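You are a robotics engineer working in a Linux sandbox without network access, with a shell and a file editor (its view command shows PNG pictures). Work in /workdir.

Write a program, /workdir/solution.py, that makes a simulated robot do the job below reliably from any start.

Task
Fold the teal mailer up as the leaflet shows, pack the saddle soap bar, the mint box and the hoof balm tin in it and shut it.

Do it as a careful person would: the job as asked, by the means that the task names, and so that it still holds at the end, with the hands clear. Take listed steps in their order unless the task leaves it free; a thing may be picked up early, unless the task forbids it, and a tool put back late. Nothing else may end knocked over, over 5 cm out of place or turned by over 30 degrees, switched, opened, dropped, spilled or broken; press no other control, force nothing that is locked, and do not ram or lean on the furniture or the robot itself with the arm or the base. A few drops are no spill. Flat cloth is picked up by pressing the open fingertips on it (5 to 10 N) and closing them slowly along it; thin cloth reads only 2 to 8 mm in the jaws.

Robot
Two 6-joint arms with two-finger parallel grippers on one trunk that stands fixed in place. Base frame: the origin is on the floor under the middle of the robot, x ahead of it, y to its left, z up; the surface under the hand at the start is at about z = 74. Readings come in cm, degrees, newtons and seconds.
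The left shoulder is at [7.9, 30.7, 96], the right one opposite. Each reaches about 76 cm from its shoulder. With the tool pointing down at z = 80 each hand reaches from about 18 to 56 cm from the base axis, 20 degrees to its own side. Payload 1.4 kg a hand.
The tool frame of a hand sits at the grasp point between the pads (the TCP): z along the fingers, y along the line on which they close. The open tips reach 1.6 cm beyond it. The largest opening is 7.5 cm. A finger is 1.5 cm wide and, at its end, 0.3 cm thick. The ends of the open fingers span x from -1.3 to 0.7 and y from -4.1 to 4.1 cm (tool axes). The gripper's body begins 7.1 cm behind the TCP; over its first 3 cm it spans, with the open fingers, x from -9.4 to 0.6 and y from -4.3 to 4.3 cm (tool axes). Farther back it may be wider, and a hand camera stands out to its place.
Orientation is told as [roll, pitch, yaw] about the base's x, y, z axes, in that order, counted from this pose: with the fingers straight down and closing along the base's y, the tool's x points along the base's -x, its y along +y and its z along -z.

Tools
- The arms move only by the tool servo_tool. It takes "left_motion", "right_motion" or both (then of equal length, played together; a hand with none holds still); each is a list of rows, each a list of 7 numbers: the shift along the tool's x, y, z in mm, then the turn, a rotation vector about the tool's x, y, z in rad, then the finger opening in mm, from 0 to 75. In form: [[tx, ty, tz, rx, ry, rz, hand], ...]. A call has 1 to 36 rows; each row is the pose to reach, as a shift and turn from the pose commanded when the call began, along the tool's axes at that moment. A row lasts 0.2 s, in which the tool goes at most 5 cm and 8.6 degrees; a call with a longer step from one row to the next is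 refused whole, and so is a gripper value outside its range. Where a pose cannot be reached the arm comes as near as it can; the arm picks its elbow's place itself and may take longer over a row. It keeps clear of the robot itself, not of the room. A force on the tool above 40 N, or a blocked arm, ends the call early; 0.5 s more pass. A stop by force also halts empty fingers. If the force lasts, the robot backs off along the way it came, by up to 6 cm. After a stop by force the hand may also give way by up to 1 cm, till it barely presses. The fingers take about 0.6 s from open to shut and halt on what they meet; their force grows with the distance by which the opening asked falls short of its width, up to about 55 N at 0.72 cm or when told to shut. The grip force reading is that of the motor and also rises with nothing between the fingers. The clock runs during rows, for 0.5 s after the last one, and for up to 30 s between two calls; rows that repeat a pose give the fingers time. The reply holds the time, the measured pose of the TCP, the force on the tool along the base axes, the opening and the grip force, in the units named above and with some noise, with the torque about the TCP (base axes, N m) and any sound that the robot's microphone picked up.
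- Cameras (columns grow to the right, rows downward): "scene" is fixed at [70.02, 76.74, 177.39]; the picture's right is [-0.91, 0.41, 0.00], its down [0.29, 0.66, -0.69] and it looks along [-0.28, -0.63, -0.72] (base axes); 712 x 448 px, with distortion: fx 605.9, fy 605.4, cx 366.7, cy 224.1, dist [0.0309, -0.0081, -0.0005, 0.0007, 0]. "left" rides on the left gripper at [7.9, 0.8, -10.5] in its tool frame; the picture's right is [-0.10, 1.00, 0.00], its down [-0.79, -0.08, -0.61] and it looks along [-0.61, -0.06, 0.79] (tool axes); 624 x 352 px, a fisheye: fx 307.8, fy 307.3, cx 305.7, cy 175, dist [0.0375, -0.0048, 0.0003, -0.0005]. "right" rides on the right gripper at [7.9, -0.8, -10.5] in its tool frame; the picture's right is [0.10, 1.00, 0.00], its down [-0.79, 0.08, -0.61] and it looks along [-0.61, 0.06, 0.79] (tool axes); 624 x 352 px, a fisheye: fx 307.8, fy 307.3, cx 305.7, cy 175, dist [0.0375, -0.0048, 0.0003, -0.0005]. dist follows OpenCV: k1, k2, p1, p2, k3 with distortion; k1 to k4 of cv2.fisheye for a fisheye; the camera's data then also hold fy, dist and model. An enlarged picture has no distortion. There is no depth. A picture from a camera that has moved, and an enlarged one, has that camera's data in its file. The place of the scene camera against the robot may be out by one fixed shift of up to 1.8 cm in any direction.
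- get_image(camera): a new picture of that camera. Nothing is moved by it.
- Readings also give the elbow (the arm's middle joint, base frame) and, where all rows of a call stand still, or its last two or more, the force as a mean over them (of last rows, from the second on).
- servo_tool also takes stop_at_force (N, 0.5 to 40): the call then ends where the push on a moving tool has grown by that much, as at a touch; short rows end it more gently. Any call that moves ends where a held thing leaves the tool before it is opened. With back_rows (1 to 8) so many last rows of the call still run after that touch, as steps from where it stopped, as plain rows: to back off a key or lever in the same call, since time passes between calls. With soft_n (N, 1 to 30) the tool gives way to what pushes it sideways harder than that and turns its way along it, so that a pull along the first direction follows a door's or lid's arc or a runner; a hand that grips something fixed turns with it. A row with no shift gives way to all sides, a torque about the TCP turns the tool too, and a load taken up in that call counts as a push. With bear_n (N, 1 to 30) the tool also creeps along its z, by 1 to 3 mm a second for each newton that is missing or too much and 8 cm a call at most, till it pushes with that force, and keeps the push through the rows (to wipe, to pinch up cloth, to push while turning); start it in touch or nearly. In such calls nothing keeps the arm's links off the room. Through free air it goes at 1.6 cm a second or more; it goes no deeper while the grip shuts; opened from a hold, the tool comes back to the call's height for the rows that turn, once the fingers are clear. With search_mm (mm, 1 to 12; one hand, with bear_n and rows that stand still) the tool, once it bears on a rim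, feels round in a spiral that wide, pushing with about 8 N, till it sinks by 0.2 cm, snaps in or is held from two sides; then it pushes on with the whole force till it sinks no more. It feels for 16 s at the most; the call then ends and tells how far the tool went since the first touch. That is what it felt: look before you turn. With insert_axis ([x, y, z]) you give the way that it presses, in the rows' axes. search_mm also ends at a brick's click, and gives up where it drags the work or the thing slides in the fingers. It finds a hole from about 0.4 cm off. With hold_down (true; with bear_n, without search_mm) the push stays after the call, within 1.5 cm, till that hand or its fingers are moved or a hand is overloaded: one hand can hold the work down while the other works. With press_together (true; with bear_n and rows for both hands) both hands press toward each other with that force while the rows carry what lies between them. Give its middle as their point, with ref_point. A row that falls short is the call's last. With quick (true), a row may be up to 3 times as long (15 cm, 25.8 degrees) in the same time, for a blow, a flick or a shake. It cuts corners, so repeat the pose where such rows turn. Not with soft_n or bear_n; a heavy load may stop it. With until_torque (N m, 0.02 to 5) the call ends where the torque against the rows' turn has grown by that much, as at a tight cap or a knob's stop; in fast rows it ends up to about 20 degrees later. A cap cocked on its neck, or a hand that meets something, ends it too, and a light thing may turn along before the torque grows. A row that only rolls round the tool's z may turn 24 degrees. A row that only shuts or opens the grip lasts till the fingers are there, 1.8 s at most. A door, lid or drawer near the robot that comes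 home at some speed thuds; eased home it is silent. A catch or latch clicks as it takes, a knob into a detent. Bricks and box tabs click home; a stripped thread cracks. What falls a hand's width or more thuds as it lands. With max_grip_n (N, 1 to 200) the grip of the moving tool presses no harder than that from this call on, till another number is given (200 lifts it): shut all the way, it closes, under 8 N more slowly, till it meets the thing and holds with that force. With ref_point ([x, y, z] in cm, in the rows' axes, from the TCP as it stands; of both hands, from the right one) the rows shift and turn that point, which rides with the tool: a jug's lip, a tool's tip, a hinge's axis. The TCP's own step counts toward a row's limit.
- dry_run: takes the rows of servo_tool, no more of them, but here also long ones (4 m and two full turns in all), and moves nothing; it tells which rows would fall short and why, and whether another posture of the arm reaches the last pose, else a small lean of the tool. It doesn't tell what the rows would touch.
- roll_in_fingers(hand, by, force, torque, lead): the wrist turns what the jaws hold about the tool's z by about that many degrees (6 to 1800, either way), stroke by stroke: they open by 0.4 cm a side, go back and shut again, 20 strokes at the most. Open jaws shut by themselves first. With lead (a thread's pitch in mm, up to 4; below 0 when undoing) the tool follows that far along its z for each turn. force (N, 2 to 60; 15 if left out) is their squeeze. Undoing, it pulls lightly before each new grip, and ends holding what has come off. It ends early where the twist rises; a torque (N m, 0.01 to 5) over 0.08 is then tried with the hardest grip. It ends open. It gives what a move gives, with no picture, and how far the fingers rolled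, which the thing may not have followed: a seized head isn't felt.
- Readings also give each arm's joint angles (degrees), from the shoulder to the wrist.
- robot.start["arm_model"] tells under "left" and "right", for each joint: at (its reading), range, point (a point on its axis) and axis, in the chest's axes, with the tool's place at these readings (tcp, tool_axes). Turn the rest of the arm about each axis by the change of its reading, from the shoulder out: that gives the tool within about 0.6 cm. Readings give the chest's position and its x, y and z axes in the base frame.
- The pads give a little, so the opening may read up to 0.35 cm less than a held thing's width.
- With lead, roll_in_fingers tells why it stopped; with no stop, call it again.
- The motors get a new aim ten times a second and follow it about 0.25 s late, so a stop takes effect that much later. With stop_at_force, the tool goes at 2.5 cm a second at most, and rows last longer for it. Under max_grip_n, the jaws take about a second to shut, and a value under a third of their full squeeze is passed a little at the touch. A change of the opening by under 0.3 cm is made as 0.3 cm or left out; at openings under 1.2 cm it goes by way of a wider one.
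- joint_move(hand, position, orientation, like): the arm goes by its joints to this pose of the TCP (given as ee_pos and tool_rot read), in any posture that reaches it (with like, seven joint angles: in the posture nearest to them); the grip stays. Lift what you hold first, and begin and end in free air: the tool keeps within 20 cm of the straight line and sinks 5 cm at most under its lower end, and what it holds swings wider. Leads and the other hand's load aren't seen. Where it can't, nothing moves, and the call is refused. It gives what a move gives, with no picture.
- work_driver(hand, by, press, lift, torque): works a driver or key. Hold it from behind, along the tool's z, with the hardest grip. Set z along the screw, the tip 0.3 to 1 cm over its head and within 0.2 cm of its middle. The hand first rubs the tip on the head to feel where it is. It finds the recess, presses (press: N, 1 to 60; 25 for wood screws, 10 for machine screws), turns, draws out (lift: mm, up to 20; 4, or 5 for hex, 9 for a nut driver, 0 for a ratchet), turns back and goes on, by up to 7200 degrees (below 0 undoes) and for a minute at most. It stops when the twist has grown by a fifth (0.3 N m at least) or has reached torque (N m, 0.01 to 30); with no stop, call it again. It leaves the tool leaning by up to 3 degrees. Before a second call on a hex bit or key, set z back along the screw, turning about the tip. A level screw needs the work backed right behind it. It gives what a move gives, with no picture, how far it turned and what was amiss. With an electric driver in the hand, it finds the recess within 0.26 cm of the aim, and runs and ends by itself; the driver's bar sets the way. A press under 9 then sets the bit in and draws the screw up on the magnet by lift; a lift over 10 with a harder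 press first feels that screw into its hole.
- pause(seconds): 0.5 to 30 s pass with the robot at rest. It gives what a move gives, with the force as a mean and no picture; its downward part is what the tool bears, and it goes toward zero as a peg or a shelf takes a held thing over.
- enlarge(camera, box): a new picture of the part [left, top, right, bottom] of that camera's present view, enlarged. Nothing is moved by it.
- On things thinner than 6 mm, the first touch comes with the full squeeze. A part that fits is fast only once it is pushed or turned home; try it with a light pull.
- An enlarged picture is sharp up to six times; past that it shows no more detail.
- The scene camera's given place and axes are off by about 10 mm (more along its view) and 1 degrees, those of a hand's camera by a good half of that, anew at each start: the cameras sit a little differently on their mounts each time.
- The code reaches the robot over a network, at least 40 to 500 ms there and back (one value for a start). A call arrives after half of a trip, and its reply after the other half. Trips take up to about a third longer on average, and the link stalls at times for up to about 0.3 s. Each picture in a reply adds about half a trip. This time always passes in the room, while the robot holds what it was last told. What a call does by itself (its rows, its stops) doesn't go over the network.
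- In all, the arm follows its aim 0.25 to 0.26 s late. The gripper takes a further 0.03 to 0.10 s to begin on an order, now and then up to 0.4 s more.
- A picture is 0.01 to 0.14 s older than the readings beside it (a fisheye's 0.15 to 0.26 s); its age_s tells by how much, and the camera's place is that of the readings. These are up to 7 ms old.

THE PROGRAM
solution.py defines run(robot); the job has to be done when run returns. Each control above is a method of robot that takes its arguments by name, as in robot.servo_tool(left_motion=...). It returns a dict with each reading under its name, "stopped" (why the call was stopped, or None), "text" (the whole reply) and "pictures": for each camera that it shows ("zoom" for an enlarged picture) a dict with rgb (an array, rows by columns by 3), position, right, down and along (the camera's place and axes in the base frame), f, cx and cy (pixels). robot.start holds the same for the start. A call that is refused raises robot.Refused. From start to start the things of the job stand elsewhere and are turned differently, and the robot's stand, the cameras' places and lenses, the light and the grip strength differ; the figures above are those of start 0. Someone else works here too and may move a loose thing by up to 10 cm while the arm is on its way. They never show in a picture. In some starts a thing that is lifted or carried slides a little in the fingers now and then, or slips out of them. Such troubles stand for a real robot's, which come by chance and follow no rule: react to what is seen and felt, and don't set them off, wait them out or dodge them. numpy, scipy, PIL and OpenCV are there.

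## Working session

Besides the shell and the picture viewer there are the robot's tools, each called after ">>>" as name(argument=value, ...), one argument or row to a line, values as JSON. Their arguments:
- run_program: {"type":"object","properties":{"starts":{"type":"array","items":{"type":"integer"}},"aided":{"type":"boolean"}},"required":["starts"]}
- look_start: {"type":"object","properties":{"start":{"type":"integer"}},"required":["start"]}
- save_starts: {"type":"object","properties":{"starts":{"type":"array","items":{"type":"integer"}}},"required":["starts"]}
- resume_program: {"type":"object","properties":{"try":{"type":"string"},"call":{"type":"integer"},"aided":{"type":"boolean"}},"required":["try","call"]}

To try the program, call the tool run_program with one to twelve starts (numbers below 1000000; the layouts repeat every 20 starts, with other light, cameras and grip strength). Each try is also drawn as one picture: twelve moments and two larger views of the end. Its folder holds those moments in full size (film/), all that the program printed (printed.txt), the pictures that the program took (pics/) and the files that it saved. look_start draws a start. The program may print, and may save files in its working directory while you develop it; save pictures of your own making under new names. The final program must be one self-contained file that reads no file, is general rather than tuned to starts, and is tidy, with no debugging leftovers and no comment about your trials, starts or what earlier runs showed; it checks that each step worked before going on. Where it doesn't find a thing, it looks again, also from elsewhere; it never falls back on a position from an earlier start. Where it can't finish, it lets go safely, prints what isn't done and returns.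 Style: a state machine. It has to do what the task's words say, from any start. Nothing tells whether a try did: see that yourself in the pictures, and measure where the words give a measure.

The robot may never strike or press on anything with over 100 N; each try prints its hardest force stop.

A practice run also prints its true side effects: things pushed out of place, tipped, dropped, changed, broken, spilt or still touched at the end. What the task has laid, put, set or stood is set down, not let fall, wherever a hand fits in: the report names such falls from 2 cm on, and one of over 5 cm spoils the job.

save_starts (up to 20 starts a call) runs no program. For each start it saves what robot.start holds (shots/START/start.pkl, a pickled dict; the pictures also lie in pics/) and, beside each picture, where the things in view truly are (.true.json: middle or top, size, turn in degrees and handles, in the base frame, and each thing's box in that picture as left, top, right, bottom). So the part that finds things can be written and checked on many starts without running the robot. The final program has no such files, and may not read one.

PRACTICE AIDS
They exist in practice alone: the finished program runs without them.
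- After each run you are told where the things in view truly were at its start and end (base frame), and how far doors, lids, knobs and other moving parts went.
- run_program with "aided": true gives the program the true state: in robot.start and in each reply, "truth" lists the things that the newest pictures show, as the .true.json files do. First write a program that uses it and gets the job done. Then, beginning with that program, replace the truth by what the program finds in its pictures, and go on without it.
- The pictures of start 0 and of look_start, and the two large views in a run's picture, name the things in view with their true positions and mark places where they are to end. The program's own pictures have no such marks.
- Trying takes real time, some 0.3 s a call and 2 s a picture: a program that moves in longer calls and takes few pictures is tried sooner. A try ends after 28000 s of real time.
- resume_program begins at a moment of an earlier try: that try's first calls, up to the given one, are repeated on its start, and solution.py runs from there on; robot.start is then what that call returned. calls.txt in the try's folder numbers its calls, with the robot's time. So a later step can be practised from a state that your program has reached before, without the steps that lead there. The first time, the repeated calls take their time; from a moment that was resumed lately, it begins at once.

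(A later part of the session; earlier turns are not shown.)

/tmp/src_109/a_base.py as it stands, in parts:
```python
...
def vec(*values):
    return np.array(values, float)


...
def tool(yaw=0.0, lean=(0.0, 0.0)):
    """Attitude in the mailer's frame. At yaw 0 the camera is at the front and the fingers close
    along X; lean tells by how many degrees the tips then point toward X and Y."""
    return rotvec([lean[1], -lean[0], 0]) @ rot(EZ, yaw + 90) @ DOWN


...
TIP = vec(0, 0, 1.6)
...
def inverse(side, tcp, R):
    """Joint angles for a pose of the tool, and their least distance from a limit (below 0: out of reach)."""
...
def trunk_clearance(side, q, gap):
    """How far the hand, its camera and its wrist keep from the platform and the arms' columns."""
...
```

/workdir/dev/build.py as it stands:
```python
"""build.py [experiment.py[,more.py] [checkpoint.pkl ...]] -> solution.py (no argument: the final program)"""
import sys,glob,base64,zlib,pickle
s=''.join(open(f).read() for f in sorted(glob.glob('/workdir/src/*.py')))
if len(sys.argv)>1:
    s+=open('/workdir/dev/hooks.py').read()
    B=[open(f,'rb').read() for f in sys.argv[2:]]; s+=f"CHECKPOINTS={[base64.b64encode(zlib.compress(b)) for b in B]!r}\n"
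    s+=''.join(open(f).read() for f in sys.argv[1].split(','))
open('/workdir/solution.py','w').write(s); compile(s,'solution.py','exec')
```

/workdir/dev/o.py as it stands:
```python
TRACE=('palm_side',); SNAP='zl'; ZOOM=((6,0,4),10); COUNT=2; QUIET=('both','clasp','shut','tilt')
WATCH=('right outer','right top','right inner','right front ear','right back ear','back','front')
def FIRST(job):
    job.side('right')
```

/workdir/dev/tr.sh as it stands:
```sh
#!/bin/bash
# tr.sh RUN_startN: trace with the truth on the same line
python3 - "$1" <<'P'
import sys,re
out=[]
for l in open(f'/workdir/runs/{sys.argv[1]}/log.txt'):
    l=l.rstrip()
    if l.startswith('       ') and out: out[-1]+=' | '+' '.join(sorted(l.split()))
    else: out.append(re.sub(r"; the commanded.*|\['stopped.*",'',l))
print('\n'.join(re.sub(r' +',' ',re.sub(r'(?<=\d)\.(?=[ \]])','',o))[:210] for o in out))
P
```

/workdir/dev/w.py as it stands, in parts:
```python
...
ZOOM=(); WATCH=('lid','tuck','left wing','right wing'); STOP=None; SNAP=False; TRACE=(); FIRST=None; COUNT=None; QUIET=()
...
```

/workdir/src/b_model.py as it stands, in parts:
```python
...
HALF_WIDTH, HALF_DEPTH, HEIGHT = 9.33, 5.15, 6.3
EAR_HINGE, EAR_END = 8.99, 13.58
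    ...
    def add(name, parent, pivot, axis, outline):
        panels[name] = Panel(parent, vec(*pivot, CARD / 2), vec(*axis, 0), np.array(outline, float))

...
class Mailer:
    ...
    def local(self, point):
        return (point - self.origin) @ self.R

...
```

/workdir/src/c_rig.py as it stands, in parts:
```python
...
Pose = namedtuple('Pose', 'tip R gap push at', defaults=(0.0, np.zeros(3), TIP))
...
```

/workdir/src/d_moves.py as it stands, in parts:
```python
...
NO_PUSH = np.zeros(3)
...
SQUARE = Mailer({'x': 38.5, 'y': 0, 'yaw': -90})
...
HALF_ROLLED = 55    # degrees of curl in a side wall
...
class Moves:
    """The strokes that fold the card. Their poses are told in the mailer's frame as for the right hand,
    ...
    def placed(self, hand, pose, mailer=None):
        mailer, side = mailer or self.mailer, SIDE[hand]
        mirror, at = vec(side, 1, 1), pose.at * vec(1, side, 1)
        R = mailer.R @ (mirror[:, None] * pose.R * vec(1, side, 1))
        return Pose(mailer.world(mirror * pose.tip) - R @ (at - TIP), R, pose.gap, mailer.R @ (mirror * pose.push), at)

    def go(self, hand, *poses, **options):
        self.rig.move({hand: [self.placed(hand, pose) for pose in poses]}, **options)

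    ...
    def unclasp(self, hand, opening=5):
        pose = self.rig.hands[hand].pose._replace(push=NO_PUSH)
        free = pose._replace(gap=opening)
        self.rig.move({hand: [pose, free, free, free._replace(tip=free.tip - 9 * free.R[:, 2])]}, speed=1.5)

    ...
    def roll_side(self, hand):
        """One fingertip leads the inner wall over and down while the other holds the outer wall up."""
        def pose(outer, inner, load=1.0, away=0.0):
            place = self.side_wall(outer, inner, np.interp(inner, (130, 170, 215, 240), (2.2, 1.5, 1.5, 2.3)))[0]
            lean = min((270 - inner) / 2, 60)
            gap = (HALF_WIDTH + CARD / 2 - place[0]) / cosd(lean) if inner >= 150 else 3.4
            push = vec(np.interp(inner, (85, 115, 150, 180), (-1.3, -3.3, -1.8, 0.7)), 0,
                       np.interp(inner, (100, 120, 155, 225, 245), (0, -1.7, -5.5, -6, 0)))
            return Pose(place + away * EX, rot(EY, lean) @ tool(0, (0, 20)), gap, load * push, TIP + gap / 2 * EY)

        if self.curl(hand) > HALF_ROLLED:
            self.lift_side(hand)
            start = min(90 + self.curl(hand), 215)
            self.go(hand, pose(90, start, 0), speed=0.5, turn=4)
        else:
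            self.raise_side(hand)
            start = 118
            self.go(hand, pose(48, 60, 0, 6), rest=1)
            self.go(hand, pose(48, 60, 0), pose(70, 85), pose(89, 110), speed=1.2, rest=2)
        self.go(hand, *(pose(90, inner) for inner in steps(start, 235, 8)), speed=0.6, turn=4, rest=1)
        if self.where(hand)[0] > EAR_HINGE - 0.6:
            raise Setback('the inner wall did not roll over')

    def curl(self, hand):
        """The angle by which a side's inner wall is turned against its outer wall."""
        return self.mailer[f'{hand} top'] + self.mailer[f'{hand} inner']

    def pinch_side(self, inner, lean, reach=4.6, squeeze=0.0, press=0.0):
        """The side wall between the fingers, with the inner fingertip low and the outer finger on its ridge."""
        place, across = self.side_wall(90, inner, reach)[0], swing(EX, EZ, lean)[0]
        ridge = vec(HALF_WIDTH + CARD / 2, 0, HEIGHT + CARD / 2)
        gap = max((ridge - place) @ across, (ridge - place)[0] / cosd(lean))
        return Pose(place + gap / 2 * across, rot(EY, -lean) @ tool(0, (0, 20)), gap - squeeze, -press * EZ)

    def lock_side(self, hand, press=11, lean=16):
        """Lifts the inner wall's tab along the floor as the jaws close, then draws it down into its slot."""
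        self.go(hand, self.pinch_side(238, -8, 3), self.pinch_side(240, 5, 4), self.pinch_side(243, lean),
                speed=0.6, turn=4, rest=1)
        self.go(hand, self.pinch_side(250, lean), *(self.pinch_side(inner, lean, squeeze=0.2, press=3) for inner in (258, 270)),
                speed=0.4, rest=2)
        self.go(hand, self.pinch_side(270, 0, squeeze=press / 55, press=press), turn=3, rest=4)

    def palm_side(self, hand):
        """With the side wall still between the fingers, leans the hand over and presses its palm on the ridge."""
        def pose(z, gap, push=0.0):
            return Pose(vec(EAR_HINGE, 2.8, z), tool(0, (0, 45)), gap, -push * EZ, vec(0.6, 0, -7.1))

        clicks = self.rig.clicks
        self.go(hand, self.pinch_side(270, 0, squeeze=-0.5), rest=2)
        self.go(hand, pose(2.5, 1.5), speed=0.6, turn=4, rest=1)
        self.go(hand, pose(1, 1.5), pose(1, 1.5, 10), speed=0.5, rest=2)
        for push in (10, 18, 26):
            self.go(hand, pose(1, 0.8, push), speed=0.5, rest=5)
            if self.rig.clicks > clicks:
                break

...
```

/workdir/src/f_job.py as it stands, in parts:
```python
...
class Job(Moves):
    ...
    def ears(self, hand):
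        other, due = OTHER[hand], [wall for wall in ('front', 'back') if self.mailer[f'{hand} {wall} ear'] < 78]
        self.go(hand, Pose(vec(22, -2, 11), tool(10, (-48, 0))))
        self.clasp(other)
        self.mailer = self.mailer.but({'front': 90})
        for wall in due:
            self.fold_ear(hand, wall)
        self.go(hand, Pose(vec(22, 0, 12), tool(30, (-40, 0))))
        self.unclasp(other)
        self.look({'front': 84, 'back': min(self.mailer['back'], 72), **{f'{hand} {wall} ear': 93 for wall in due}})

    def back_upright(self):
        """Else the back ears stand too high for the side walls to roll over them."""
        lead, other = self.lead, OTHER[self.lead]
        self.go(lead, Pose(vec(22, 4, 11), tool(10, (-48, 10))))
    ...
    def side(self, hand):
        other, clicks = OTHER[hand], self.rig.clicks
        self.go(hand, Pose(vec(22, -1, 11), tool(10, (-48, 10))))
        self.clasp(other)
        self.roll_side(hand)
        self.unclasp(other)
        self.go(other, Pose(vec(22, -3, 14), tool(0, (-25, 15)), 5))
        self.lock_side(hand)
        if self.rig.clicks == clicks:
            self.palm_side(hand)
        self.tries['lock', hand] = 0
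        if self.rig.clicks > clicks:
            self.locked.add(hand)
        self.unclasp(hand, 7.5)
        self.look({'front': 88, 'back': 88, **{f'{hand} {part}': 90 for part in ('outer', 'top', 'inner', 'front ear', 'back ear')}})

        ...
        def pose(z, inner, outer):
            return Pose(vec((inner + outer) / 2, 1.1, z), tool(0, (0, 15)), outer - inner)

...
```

>>> resume_program(
  try="122_start61",
  call=214,
  aided=true,
)

```text
start 61: the program ran to its end; ended at 664 s after 37 calls; force stops 0; side effects: prize box right side is still touched; prize box right inner is still touched; prize box right roll is still touched; picture: runs/126_start61/film.png
truly, at the start (base frame, cm): teal mailer middle [22.1, -4.3, 74.1], turned -105.0 degrees; saddle soap bar middle [38.5, 22.3, 74.9], turned -6.0 degrees; teal mailer inside top [22.5, -4.4, 74.3], turned -105.0 degrees; mint box middle [20.4, 25.9, 74.8], turned -141.0 degrees; hoof balm tin middle [37.0, -32.6, 74.9], turned 38.0 degrees; teal mailer left inner wall middle [27.1, 14.4, 74.1], turned to -0.0 degrees (shut 90.0, open 0.0); teal mailer left wall top middle [26.2, 11.1, 74.1], turned to -0.0 degrees (shut 90.0, open 0.0); teal mailer left back ear middle [32.9, 4.5, 74.1], turned to 0.0 degrees (shut 90.0, open 0.0); teal mailer left outer wall middle [25.3, 7.8, 74.1], turned to -0.0 degrees (shut 90.0, open 0.0); teal mailer left lid wing middle [40.7, 1.6, 74.1], turned to 0.0 degrees (shut 90.0, open 0.0); teal mailer right back ear middle [27.2, -17.3, 74.1], turned to 0.0 degrees (shut 90.0, open 0.0); teal mailer right lid wing middle [35.4, -18.7, 74.1], turned to 0.0 degrees (shut 90.0, open 0.0); teal mailer back wall middle [30.2, -6.5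, 74.1], turned to -0.0 degrees (shut 90.0, open 0.0); teal mailer lid middle [38.0, -8.5, 74.1], turned to -0.0 degrees (shut 90.0, open 0.0); teal mailer right outer wall middle [19.0, -16.4, 74.1], turned to -0.0 degrees (shut 90.0, open 0.0); teal mailer right wall top middle [18.1, -19.8, 74.1], turned to -0.0 degrees (shut 90.0, open 0.0)
truly, at the end (base frame, cm): teal mailer middle [52.8, 0.8, 74.6], turned -89.0 degrees; saddle soap bar middle [45.7, 35.5, 74.9], turned 7.0 degrees; hoof balm tin middle [39.4, -36.3, 74.9], turned 31.0 degrees; teal mailer right inner wall middle [52.9, -8.1, 77.8], turned to 120.6 degrees (shut 90.0, open 0.0); teal mailer right outer wall middle [52.9, -8.7, 77.3], turned to 90.4 degrees (shut 90.0, open 0.0); teal mailer right back ear middle [57.2, -8.3, 77.9], turned to 89.9 degrees (shut 90.0, open 0.0); teal mailer right wall top middle [52.9, -8.5, 80.7], turned to 58.6 degrees (shut 90.0, open 0.0); teal mailer right front ear middle [50.0, -8.4, 77.2], turned to 89.8 degrees (shut 90.0, open 0.0); teal mailer back wall middle [59.3, 0.7, 77.5], turned to 65.6 degrees (shut 90.0, open 0.0); teal mailer right lid wing middle [63.1, -10.1, 84.2], turned to 8.8 degrees (shut 90.0, open 0.0); teal mailer front wall middle [47.6, 0.6, 77.7], turned to 88.8 degrees (shut 90.0, open 0.0); teal mailer lid middle [63.3, 0.4, 84.5], turned to -9.6 degrees (shut 90.0, open 0.0); mailer leaflet middle [68.8, -10.5, 87.3], turned -87.0 degrees; teal mailer left back ear middle [57.1, 9.4, 78.7], turned to 96.8 degrees (shut 90.0, open 0.0); teal mailer left front ear middle [49.8, 9.3, 78.1], turned to 95.8 degrees (shut 90.0, open 0.0); teal mailer left inner wall middle [52.6, 20.1, 75.6], turned to 0.1 degrees (shut 90.0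, open 0.0)
truly, parts that move: teal mailer left inner wall turns from 90 (shut) to 0 (open) degrees: -0 at the start, -0 to 0.2 on the way, 0.1 at the end; teal mailer left wall top turns from 90 (shut) to 0 (open) degrees: -0 at the start, -0 to 0.4 on the way, 0.3 at the end; teal mailer left back ear turns from 90 (shut) to 0 (open) degrees: 0 at the start, 0 to 97.1 on the way, 96.8 at the end; teal mailer left outer wall turns from 90 (shut) to 0 (open) degrees: -0 at the start, -0 to 4.9 on the way, 0.7 at the end; teal mailer left lid wing turns from 90 (shut) to 0 (open) degrees: 0 at the start, 0 to 0 on the way, 0 at the end; teal mailer right back ear turns from 90 (shut) to 0 (open) degrees: 0 at the start, 0 to 92.5 on the way, 89.9 at the end; teal mailer right lid wing turns from 90 (shut) to 0 (open) degrees: 0 at the start, 0 to 8.8 on the way, 8.8 at the end; teal mailer back wall turns from 90 (shut) to 0 (open) degrees: -0 at the start, -0 to 67 on the way, 65.6 at the end
```

```bash
cd /workdir; dev/tr.sh 126_start61; tail -12 runs/126_start61/printed.txt | cut -c1-200;  ls runs/126_start61/pics | grep png | tail -10 | tr '\n' ' '
```

```text
 ! 234 stopped in row 7 (right hand): the held thing left the tool
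 237 palm_side r tip=[ 9.2 -0.6 1.6] e=[ 0.2 -0.6 -0.3] dR=[-1 0 1] g=1.46 | M(40.4,-1.5,74.2,-93) back=66 front=89 rbe=90 rfe=90 ri=118 ro=90 rt=55
 240 palm_side r tip=[ 6.5 12.5 2.4] e=[-2.5 3.1 5.6] dR=[8 4 1] g=1.46 | M(50.4,0.3,74.1,-87) back=66 front=89 rbe=90 rfe=90 ri=116 ro=90 rt=57
 243 palm_side r tip=[ 5.8 14.1 1.9] e=[-3.2 4.7 6.6] dR=[11 6 0] g=1.49 | M(52.2,0.9,74.1,-87) back=66 front=89 rbe=89 rfe=90 ri=114 ro=90 rt=59
 246 palm_side r tip=[ 6 14.3 2.1] e=[-3 4.9 6.8] dR=[12 5 1] g=1.00 | M(52.6,0.8,74.4,-89) back=66 front=89 rbe=90 rfe=90 ri=120 ro=90 rt=59
 ! 249 stopped in row 7 (right hand): the arm was blocked
 249 palm_side r tip=[ 6.3 14.9 3 ] e=[0 0 0] dR=[0 0 0] g=0.92 | M(52.8,0.8,74.6,-89) back=66 front=89 rbe=90 rfe=90 ri=121 ro=90 rt=59
 self.go(hand, pose(1, 0.8, push), speed=0.5, rest=5)
 ~~~~~~~^^^^^^^^^^^^^^^^^^^^^^^^^^^^^^^^^^^^^^^^^^^^^
 File "solution.py", line 881, in go
 self.rig.move({hand: [self.placed(hand, pose) for pose in poses]}, **options)
 ~~~~~~~~~~~~~^^^^^^^^^^^^^^^^^^^^^^^^^^^^^^^^^^^^^^^^^^^^^^^^^^^^^^^^^^^^^^^^
 File "solution.py", line 2251, in move
 try: _move(rig,paths,**o) | ~~~~~^^^^^^^^^^^^^^^
 File "solution.py", line 782, in move
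 self.play({hand: poses + poses[-1:] * rest for hand, poses in steps.items()}, **options)
 ~~~~~~~~~^^^^^^^^^^^^^^^^^^^^^^^^^^^^^^^^^^^^^^^^^^^^^^^^^^^^^^^^^^^^^^^^^^^^^^^^^^^^^^^
 File "solution.py", line 790, in play
 aims = self.send(aims, options)
 File "solution.py", line 818, in send
 raise Setback(trouble)
<run_path>.Setback: stopped in row 7 (right hand): the arm was blocked

284_zoom.png 285_left.png 287_zoom.png 288_left.png 290_zoom.png 291_left.png 293_zoom.png 294_left.png 296_zoom.png 297_left.png 
```

```bash
cd /workdir; python3 - <<'E'
def sub(p,a,b):
    s=open(p).read(); assert s.count(a)==1,(a,s.count(a)); open(p,'w').write(s.replace(a,b))
D,F='/workdir/src/d_moves.py','/workdir/src/f_job.py'
sub(D,"Pose(vec(EAR_HINGE, 2.8, z), tool(0, (0, 45))","Pose(vec(EAR_HINGE, -3.8, HEIGHT + z), tool(0, (0, 45))")
sub(D,"self.go(hand, pose(2.5, 1.5), speed=0.6","self.go(hand, pose(1.9, 1.5), speed=0.6")
sub(D,"pose(1, 1.5), pose(1, 1.5, 10), speed","pose(0.5, 1.5), pose(0.5, 1.5, 10), speed")
sub(D,"pose(1, 0.8, push)","pose(0.5, 0.8, push)")
E
python3 dev/build.py dev/w.py,dev/o.py runs/122_start61/ck_214.pkl; cat > /tmp/t.py <<'E'
exec(open('/workdir/dev/lab.py').read())
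for gap in (1.5,):
  for z in (1.9,.5):
    m=Moves.__new__(Moves); m.mailer=SQUARE
    p=m.placed('right',Pose(vec(EAR_HINGE, -3.8, HEIGHT + z), tool(0, (0, 45)), gap, NO_PUSH, vec(0.6, 0, -7.1)))
    q,mg=inverse(1,p.tip-p.R@TIP,p.R); print(SQUARE.local(p.tip),q.round(),mg,trunk_clearance(1,q,gap), SQUARE.local(p.tip+p.R@(vec(7.9,0,-10.5)-TIP)))
E
python3 /tmp/t.py
```

```text
[8.99 2.78 2.47] [ 39.  28. 132. -18. 117.  30.] 43.26990741803078 6.933957441303937 [  8.99 -11.37   5.44]
[8.99 2.78 1.07] [ 39.  31. 132. -21. 117.  30.] 43.04701594322216 6.933957441303933 [  8.99 -11.37   4.04]
```

>>> resume_program(
  try="122_start61",
  call=214,
  aided=true,
)

```text
start 61: the program ran to its end; ended at 748 s after 68 calls; force stops 0; side effects: none; picture: runs/127_start61/film.png
truly, at the start (base frame, cm): teal mailer middle [22.1, -4.3, 74.1], turned -105.0 degrees; saddle soap bar middle [38.5, 22.3, 74.9], turned -6.0 degrees; teal mailer inside top [22.5, -4.4, 74.3], turned -105.0 degrees; mint box middle [20.4, 25.9, 74.8], turned -141.0 degrees; hoof balm tin middle [37.0, -32.6, 74.9], turned 38.0 degrees; teal mailer left inner wall middle [27.1, 14.4, 74.1], turned to -0.0 degrees (shut 90.0, open 0.0); teal mailer left wall top middle [26.2, 11.1, 74.1], turned to -0.0 degrees (shut 90.0, open 0.0); teal mailer left back ear middle [32.9, 4.5, 74.1], turned to 0.0 degrees (shut 90.0, open 0.0); teal mailer left outer wall middle [25.3, 7.8, 74.1], turned to -0.0 degrees (shut 90.0, open 0.0); teal mailer left lid wing middle [40.7, 1.6, 74.1], turned to 0.0 degrees (shut 90.0, open 0.0); teal mailer right back ear middle [27.2, -17.3, 74.1], turned to 0.0 degrees (shut 90.0, open 0.0); teal mailer right lid wing middle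 [35.4, -18.7, 74.1], turned to 0.0 degrees (shut 90.0, open 0.0); teal mailer back wall middle [30.2, -6.5, 74.1], turned to -0.0 degrees (shut 90.0, open 0.0); teal mailer lid middle [38.0, -8.5, 74.1], turned to -0.0 degrees (shut 90.0, open 0.0); teal mailer right outer wall middle [19.0, -16.4, 74.1], turned to -0.0 degrees (shut 90.0, open 0.0); teal mailer right wall top middle [18.1, -19.8, 74.1], turned to -0.0 degrees (shut 90.0, open 0.0)
truly, at the end (base frame, cm): teal mailer middle [39.4, -0.5, 74.1], turned -91.0 degrees; saddle soap bar middle [45.7, 35.5, 74.9], turned 7.0 degrees; teal mailer inside top [39.8, -0.5, 74.3], turned -91.0 degrees; mint box middle [20.4, 25.9, 74.8], turned -141.0 degrees; hoof balm tin middle [39.4, -36.3, 74.9], turned 31.0 degrees; teal mailer right inner wall middle [39.2, -10.8, 80.7], turned to 71.4 degrees (shut 90.0, open 0.0); teal mailer right wall top middle [39.2, -13.7, 79.5], turned to 38.8 degrees (shut 90.0, open 0.0); teal mailer left front ear middle [36.7, 8.3, 77.2], turned to 95.7 degrees (shut 90.0, open 0.0); teal mailer right front ear middle [36.3, -9.4, 77.2], turned to 89.6 degrees (shut 90.0, open 0.0); teal mailer right lid wing middle [48.8, -11.1, 83.8], turned to 8.8 degrees (shut 90.0, open 0.0); teal mailer right outer wall middle [39.2, -11.8, 76.6], turned to 51.7 degrees (shut 90.0, open 0.0); teal mailer left lid wing middle [49.4, 9.9, 83.6], turned to 1.1 degrees (shut 90.0, open 0.0); teal mailer left back ear middle [42.9, 8.2, 77.4], turned to 96.8 degrees (shut 90.0, open 0.0); teal mailer right back ear middle [42.6, -9.8, 77.4], turned to 83.1 degrees (shut 90.0, open 0.0); teal mailer left wall top middle [39.7, 15.5, 74.2], turned to 0.2 degrees (shut 90.0, open 0.0);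 teal mailer left outer wall middle [39.7, 12.0, 74.2], turned to 0.5 degrees (shut 90.0, open 0.0)
truly, parts that move: teal mailer left inner wall turns from 90 (shut) to 0 (open) degrees: -0 at the start, -0 to 0.2 on the way, 0.1 at the end; teal mailer left wall top turns from 90 (shut) to 0 (open) degrees: -0 at the start, -0 to 0.4 on the way, 0.2 at the end; teal mailer left back ear turns from 90 (shut) to 0 (open) degrees: 0 at the start, 0 to 97.1 on the way, 96.8 at the end; teal mailer left outer wall turns from 90 (shut) to 0 (open) degrees: -0 at the start, -0 to 5.1 on the way, 0.5 at the end; teal mailer left lid wing turns from 90 (shut) to 0 (open) degrees: 0 at the start, 0 to 1.1 on the way, 1.1 at the end; teal mailer right back ear turns from 90 (shut) to 0 (open) degrees: 0 at the start, 0 to 94.6 on the way, 83.1 at the end; teal mailer right lid wing turns from 90 (shut) to 0 (open) degrees: 0 at the start, 0 to 8.8 on the way, 8.8 at the end; teal mailer back wall turns from 90 (shut) to 0 (open) degrees: -0 at the start, -0 to 82.9 on the way, 82.8 at the end
```

```bash
cd /workdir; dev/tr.sh 127_start61;  ls runs/127_start61/pics | grep zoom.png | tr '\n' ' '
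```

```text
 ! 234 stopped in row 7 (right hand): the held thing left the tool
 237 palm_side r tip=[ 9.2 -0.7 1.4] e=[ 0.2 -0.7 -0.4] dR=[-1 0 1] g=1.43 | M(40.6,-1.5,74.2,-93) back=66 front=89 rbe=90 rfe=90 ri=119 ro=90 rt=55
 240 palm_side r tip=[9.2 2.5 2.4] e=[ 0.2 -0.2 -0.1] dR=[-1 -1 0] g=1.46 | M(43.2,-1.7,74.4,-90) back=66 front=89 rbe=90 rfe=90 ri=119 ro=90 rt=55
 243 palm_side r tip=[9.2 3 1.2] e=[0.2 0.2 0.2] dR=[ 1 -1 0] g=1.46 | M(43.3,-1.7,74.2,-89) back=66 front=84 rbe=90 rfe=90 ri=120 ro=90 rt=55
 246 palm_side r tip=[9.2 3 1.2] e=[0.2 0.2 0.1] dR=[ 1 -1 0] g=0.95 | M(43.5,-1.5,74.2,-89) back=66 front=84 rbe=90 rfe=90 ri=121 ro=90 rt=58
 249 palm_side r tip=[9.2 2.8 1.1] e=[0.2 0.1 0 ] dR=[ 1 -1 1] g=0.92 | M(43.5,-1.5,74.2,-89) back=66 front=84 rbe=90 rfe=90 ri=121 ro=90 rt=59
 252 palm_side r tip=[9.6 2.3 0.4] e=[ 0.6 -0.5 -0.7] dR=[-0 -2 1] g=0.92 | M(43.5,-1.5,74.2,-89) back=66 front=84 rbe=90 rfe=90 ri=120 ro=90 rt=59
 saw a0.67 M(41.2,-0.4,-97) front=81 back=69 lid=-44 lfe=97 lbe=98 rfe=90 rbe=94 rw=9 ro=57 rt=59 ri=47 | [ 0.08 -0.06 -0.25] rbe+10 ro+5 rt+20 ri-24
258 t676 shift
 saw a0.76 M(38.7,-0.0,-90) front=88 back=72 lid=-45 lfe=97 lbe=99 rfe=90 rbe=83 rw=9 ro=53 rt=75 ri=35 | [ 0.08 -0.05 0.06] rt+36 ri-36
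268 t705 back_upright
 saw a0.80 M(38.8,-0.2,-91) front=88 back=84 lid=-46 lfe=97 lbe=98 rfe=80 rbe=81 rw=10 ro=54 rt=74 ri=35 | [ 0.09 -0.12 0.13] rfe-10 rt+35 ri-37
284_zoom.png 287_zoom.png 290_zoom.png 293_zoom.png 296_zoom.png 299_zoom.png 
```

```bash
cd /workdir; python3 - <<'E'
def sub(p,a,b):
    s=open(p).read(); assert s.count(a)==1,(a,s.count(a)); open(p,'w').write(s.replace(a,b))
D,F='/workdir/src/d_moves.py','/workdir/src/f_job.py'
sub(D,'''        self.go(hand, self.pinch_side(270, 0, squeeze=-0.5), rest=2)
        self.go(hand, pose(1.9, 1.5), speed=0.6, turn=4, rest=1)
''','''        self.go(hand, self.pinch_side(250, -3, 3.5), pose(1.9, 1.7), speed=0.5, turn=4, rest=2)
''')
sub(F,'''        self.unclasp(other)
        self.go(other, Pose(vec(22, -3, 14), tool(0, (-25, 15)), 5))
        self.lock_side(hand)
        if self.rig.clicks == clicks:
            self.palm_side(hand)
''','''        if self.curl(hand) > HALF_ROLLED:
            self.palm_side(hand)
            self.unclasp(hand, 7.5)
            self.unclasp(other)
        else:
            self.unclasp(other)
            self.go(other, Pose(vec(22, -3, 14), tool(0, (-25, 15)), 5))
            self.lock_side(hand)
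            self.unclasp(hand, 7.5)
''')
sub(F,'''            self.locked.add(hand)
        self.unclasp(hand, 7.5)
''','''            self.locked.add(hand)
''')
E
cat > dev/o.py <<'E'
TRACE=('palm_side','roll_side'); SNAP='z'; ZOOM=((6,0,4),10); COUNT=1; QUIET=('both','clasp','shut','tilt')
WATCH=('right outer','right top','right inner','right front ear','right back ear','back','front')
E
ls runs/127_start61/ck*; python3 dev/build.py dev/w.py,dev/o.py runs/127_start61/$(ls runs/127_start61 | grep ck_ | tail -1); tail -2 runs/127_start61/calls.txt
```

```text
runs/127_start61/ck_268.pkl
runs/127_start61/ck_282.pkl
281 747.8 s get_image
282 748.2 s get_image
```

>>> resume_program(
  try="127_start61",
  call=282,
  aided=true,
)

```text
start 61: the program ran to its end; ended at 809 s after 30 calls; force stops 0; side effects: none; picture: runs/128_start61/film.png
truly, at the start (base frame, cm): teal mailer middle [22.1, -4.3, 74.1], turned -105.0 degrees; saddle soap bar middle [38.5, 22.3, 74.9], turned -6.0 degrees; teal mailer inside top [22.5, -4.4, 74.3], turned -105.0 degrees; mint box middle [20.4, 25.9, 74.8], turned -141.0 degrees; hoof balm tin middle [37.0, -32.6, 74.9], turned 38.0 degrees; teal mailer left inner wall middle [27.1, 14.4, 74.1], turned to -0.0 degrees (shut 90.0, open 0.0); teal mailer left wall top middle [26.2, 11.1, 74.1], turned to -0.0 degrees (shut 90.0, open 0.0); teal mailer left back ear middle [32.9, 4.5, 74.1], turned to 0.0 degrees (shut 90.0, open 0.0); teal mailer left outer wall middle [25.3, 7.8, 74.1], turned to -0.0 degrees (shut 90.0, open 0.0); teal mailer left lid wing middle [40.7, 1.6, 74.1], turned to 0.0 degrees (shut 90.0, open 0.0); teal mailer right back ear middle [27.2, -17.3, 74.1], turned to 0.0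 degrees (shut 90.0, open 0.0); teal mailer right lid wing middle [35.4, -18.7, 74.1], turned to 0.0 degrees (shut 90.0, open 0.0); teal mailer back wall middle [30.2, -6.5, 74.1], turned to -0.0 degrees (shut 90.0, open 0.0); teal mailer lid middle [38.0, -8.5, 74.1], turned to -0.0 degrees (shut 90.0, open 0.0); teal mailer right outer wall middle [19.0, -16.4, 74.1], turned to -0.0 degrees (shut 90.0, open 0.0); teal mailer right wall top middle [18.1, -19.8, 74.1], turned to -0.0 degrees (shut 90.0, open 0.0)
truly, at the end (base frame, cm): teal mailer middle [39.9, -0.4, 74.1], turned -90.0 degrees; saddle soap bar middle [45.7, 35.5, 74.9], turned 7.0 degrees; teal mailer inside top [40.3, -0.4, 74.3], turned -90.0 degrees; mint box middle [20.4, 25.9, 74.8], turned -141.0 degrees; hoof balm tin middle [39.4, -36.3, 74.9], turned 31.0 degrees; teal mailer right wall top middle [39.8, -9.4, 80.5], turned to 74.1 degrees (shut 90.0, open 0.0); teal mailer left front ear middle [37.1, 8.4, 77.1], turned to 95.7 degrees (shut 90.0, open 0.0); teal mailer right outer wall middle [39.8, -9.7, 77.3], turned to 89.8 degrees (shut 90.0, open 0.0); teal mailer right inner wall middle [39.8, -9.0, 77.6], turned to 105.0 degrees (shut 90.0, open 0.0); teal mailer right lid wing middle [49.3, -10.9, 83.8], turned to 8.8 degrees (shut 90.0, open 0.0); teal mailer left lid wing middle [49.6, 10.0, 83.6], turned to 1.1 degrees (shut 90.0, open 0.0); teal mailer left back ear middle [43.2, 8.3, 77.4], turned to 96.8 degrees (shut 90.0, open 0.0); teal mailer right back ear middle [43.1, -9.4, 77.4], turned to 89.4 degrees (shut 90.0, open 0.0); teal mailer left wall top middle [40.0, 15.6, 74.2], turned to 0.2 degrees (shut 90.0, open 0.0); teal mailer left outer wall middle [40.0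, 12.1, 74.2], turned to 0.3 degrees (shut 90.0, open 0.0); teal mailer left inner wall middle [40.0, 19.0, 74.2], turned to 0.1 degrees (shut 90.0, open 0.0)
truly, parts that move: teal mailer left inner wall turns from 90 (shut) to 0 (open) degrees: -0 at the start, -0 to 0.2 on the way, 0.1 at the end; teal mailer left wall top turns from 90 (shut) to 0 (open) degrees: -0 at the start, -0 to 0.4 on the way, 0.2 at the end; teal mailer left back ear turns from 90 (shut) to 0 (open) degrees: 0 at the start, 0 to 97.1 on the way, 96.8 at the end; teal mailer left outer wall turns from 90 (shut) to 0 (open) degrees: -0 at the start, -0 to 5.1 on the way, 0.3 at the end; teal mailer left lid wing turns from 90 (shut) to 0 (open) degrees: 0 at the start, 0 to 1.1 on the way, 1.1 at the end; teal mailer right back ear turns from 90 (shut) to 0 (open) degrees: 0 at the start, 0 to 94.6 on the way, 89.4 at the end; teal mailer right lid wing turns from 90 (shut) to 0 (open) degrees: 0 at the start, 0 to 8.8 on the way, 8.8 at the end; teal mailer back wall turns from 90 (shut) to 0 (open) degrees: -0 at the start, -0 to 83.5 on the way, 83.5 at the end
```

```bash
cd /workdir; dev/tr.sh 128_start61;  ls runs/128_start61/pics | grep zoom.png | tr '\n' ' '
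```

```text
282 t748 side right
 288 lift_side r tip=[17 -2.3 7.2] e=[ 0.1 -0.2 -0.4] dR=[-0 -0 -0] g=6.05 | M(39.8,-0.4,74.2,-91) back=82 front=90 rbe=83 rfe=90 ri=71 ro=52 rt=39
 290 lift_side r tip=[11.9 0.2 5.1] e=[ 0 0.2 -0 ] dR=[-0 -0 -0] g=6.05 | M(39.8,-0.4,74.2,-91) back=82 front=90 rbe=83 rfe=90 ri=71 ro=52 rt=39
 292 lift_side r tip=[7.2 0.3 7.1] e=[-0.1 0.3 0.4] dR=[ 1 0 -0] g=6.05 | M(39.8,-0.4,74.2,-91) back=82 front=90 rbe=89 rfe=90 ri=71 ro=89 rt=39
 294 roll_side r tip=[8.5 0.1 5.8] e=[0.1 0.1 0.1] dR=[ 0 0 -0] g=2.70 | M(39.9,-0.4,74.1,-90) back=82 front=90 rbe=88 rfe=92 ri=71 ro=85 rt=41
 296 roll_side r tip=[ 8.5 -0.3 3.8] e=[ 0.1 -0.3 -0.6] dR=[-1 -1 0] g=2.19 | M(39.9,-0.4,74.2,-90) back=84 front=90 rbe=89 rfe=90 ri=105 ro=89 rt=56
 298 palm_side r tip=[8.5 2.4 2.3] e=[-0.5 -0.3 -0.2] dR=[-1 0 1] g=1.86 | M(39.9,-0.4,74.2,-90) back=84 front=90 rbe=89 rfe=90 ri=113 ro=90 rt=59
 300 palm_side r tip=[8.6 2.8 1.5] e=[-0.4 -0 0.4] dR=[ 1 -0 1] g=1.49 | M(39.9,-0.4,74.1,-90) back=84 front=90 rbe=90 rfe=90 ri=107 ro=90 rt=70
 302 palm_side r tip=[8.8 2.8 1.6] e=[-0.2 0.1 0.5] dR=[ 1 -1 1] g=0.89 | M(39.9,-0.4,74.1,-90) back=84 front=90 rbe=90 rfe=90 ri=109 ro=90 rt=71
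 304 palm_side r tip=[8.8 2.7 1.4] e=[-0.2 -0.1 0.3] dR=[ 1 -1 1] g=0.89 | M(39.9,-0.4,74.1,-90) back=84 front=90 rbe=90 rfe=90 ri=107 ro=90 rt=73
 306 palm_side r tip=[9.1 2.2 0.7] e=[ 0.2 -0.6 -0.4] dR=[-0 -1 1] g=0.89 | M(39.9,-0.4,74.1,-90) back=84 front=90 rbe=90 rfe=90 ri=104 ro=90 rt=77
 saw a0.81 M(39.3,0.0,-90) front=90 back=84 lid=-45 lfe=98 lbe=99 rfe=90 rbe=90 rw=9 ro=92 rt=91 ri=90 | [ 0.07 -0 -0.41] rt+17 ri-15
339_zoom.png 341_zoom.png 343_zoom.png 345_zoom.png 347_zoom.png 349_zoom.png 351_zoom.png 353_zoom.png 355_zoom.png 357_zoom.png 
```

```bash
cd /workdir; sed -i 's/for push in (10, 18, 26):/for push in (10, 17, 23):/' src/d_moves.py; cat > dev/o.py <<'E'
TRACE=('lock',); SNAP='z'; ZOOM=((6,0,4),10); COUNT=4; QUIET=('both','clasp','shut','tilt')
WATCH=('right outer','right top','right inner','right front ear','right back ear','back','front')
E
python3 dev/build.py dev/w.py,dev/o.py runs/127_start61/ck_282.pkl
```

```text
(no output)
```

>>> resume_program(
  try="127_start61",
  call=282,
  aided=true,
)

```text
start 61: the program ran to its end; ended at 999 s after 85 calls; force stops 0; side effects: none; picture: runs/129_start61/film.png
truly, at the start (base frame, cm): teal mailer middle [22.1, -4.3, 74.1], turned -105.0 degrees; saddle soap bar middle [38.5, 22.3, 74.9], turned -6.0 degrees; teal mailer inside top [22.5, -4.4, 74.3], turned -105.0 degrees; mint box middle [20.4, 25.9, 74.8], turned -141.0 degrees; hoof balm tin middle [37.0, -32.6, 74.9], turned 38.0 degrees; teal mailer left inner wall middle [27.1, 14.4, 74.1], turned to -0.0 degrees (shut 90.0, open 0.0); teal mailer left wall top middle [26.2, 11.1, 74.1], turned to -0.0 degrees (shut 90.0, open 0.0); teal mailer left back ear middle [32.9, 4.5, 74.1], turned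 to 0.0 degrees (shut 90.0, open 0.0); teal mailer left outer wall middle [25.3, 7.8, 74.1], turned to -0.0 degrees (shut 90.0, open 0.0); teal mailer left lid wing middle [40.7, 1.6, 74.1], turned to 0.0 degrees (shut 90.0, open 0.0); teal mailer right back ear middle [27.2, -17.3, 74.1], turned to 0.0 degrees (shut 90.0, open 0.0); teal mailer right lid wing middle [35.4, -18.7, 74.1], turned to 0.0 degrees (shut 90.0, open 0.0); teal mailer back wall middle [30.2, -6.5, 74.1], turned to -0.0 degrees (shut 90.0, open 0.0); teal mailer lid middle [38.0, -8.5, 74.1], turned to -0.0 degrees (shut 90.0, open 0.0); teal mailer right outer wall middle [19.0, -16.4, 74.1], turned to -0.0 degrees (shut 90.0, open 0.0); teal mailer right wall top middle [18.1, -19.8, 74.1], turned to -0.0 degrees (shut 90.0, open 0.0)
truly, at the end (base frame, cm): teal mailer middle [40.3, -0.7, 74.1], turned -92.0 degrees; saddle soap bar middle [45.8, 35.5, 74.9], turned 8.0 degrees; teal mailer inside top [40.7, -0.7, 74.3], turned -92.0 degrees; mint box middle [20.4, 25.9, 74.8], turned -141.0 degrees; hoof balm tin middle [39.4, -36.3, 74.9], turned 31.0 degrees; teal mailer left wall top middle [40.6, 8.3, 80.5], turned to 78.0 degrees (shut 90.0, open 0.0); teal mailer right wall top middle [40.0, -9.7, 80.5], turned to 90.2 degrees (shut 90.0, open 0.0); teal mailer right lid wing middle [48.7, -11.5, 84.1], turned to 8.8 degrees (shut 90.0, open 0.0); teal mailer left lid wing middle [49.5, 9.5, 83.9], turned to 1.0 degrees (shut 90.0, open 0.0); teal mailer left outer wall middle [40.6, 8.6, 77.3], turned to 89.7 degrees (shut 90.0, open 0.0); teal mailer right outer wall middle [40.0, -10.1, 77.3], turned to 89.6 degrees (shut 90.0, open 0.0); teal mailer left inner wall middle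 [40.6, 7.9, 77.5], turned to 101.2 degrees (shut 90.0, open 0.0); teal mailer right inner wall middle [40.1, -9.3, 77.4], turned to 89.2 degrees (shut 90.0, open 0.0); teal mailer left back ear middle [43.6, 8.2, 77.2], turned to 89.5 degrees (shut 90.0, open 0.0); teal mailer front wall middle [35.2, -0.5, 77.3], turned to 90.3 degrees (shut 90.0, open 0.0); teal mailer lid middle [49.3, -1.0, 83.9], turned to -45.3 degrees (shut 90.0, open 0.0)
truly, parts that move: teal mailer left inner wall turns from 90 (shut) to 0 (open) degrees: -0 at the start, -0 to 108.9 on the way, 101.2 at the end; teal mailer left wall top turns from 90 (shut) to 0 (open) degrees: -0 at the start, -0 to 99.3 on the way, 78 at the end; teal mailer left back ear turns from 90 (shut) to 0 (open) degrees: 0 at the start, 0 to 96.8 on the way, 89.5 at the end; teal mailer left outer wall turns from 90 (shut) to 0 (open) degrees: -0 at the start, -0 to 90.6 on the way, 89.7 at the end; teal mailer left lid wing turns from 90 (shut) to 0 (open) degrees: 0 at the start, 0 to 1.1 on the way, 1 at the end; teal mailer right back ear turns from 90 (shut) to 0 (open) degrees: 0 at the start, 0 to 90 on the way, 89.4 at the end; teal mailer right lid wing turns from 90 (shut) to 0 (open) degrees: 0 at the start, 0 to 8.8 on the way, 8.8 at the end; teal mailer back wall turns from 90 (shut) to 0 (open) degrees: -0 at the start, -0 to 88.7 on the way, 88.7 at the end
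```

```bash
cd /workdir; dev/tr.sh 129_start61 | grep -v " both \| find "
```

```text
282 t748 side right
 ! 294 stopped in row 8 (right hand): the held thing left the tool
 saw a0.77 M(39.0,-0.2,-91) front=88 back=84 lid=-47 lfe=98 lbe=99 rfe=65 rbe=51 rw=10 ro=53 rt=30 ri=84 | [ 0.09 -0.15 0.18] rfe-25 rbe-35 rt-11 ri+12
303 t803 side right
 saw a0.81 M(39.3,-0.1,-91) front=89 back=84 lid=-47 lfe=98 lbe=99 rfe=90 rbe=90 rw=9 ro=92 rt=68 ri=90 | [ 0.15 0 -0.24] rt-7 ri-14
323 t864 side right
 ! 335 None ['heard: click']
 saw a0.78 M(39.6,0.0,-90) front=89 back=89 lid=-46 lfe=99 lbe=100 rfe=90 rbe=90 rw=9 ro=90 rt=90 ri=90 | [0.05 0.01 0.17]
341 t919 side left
 ! 361 stopped in row 7 (left hand): the held thing left the tool
 saw a0.79 M(39.7,-0.3,-91) front=89 back=89 lid=-46 lfe=89 lbe=90 lo=92 lt=85 li=90 rfe=90 rbe=90 rw=8 ro=90 rt=90 ri=90 | [0.07 0 0.23] lt+7 li-11
```

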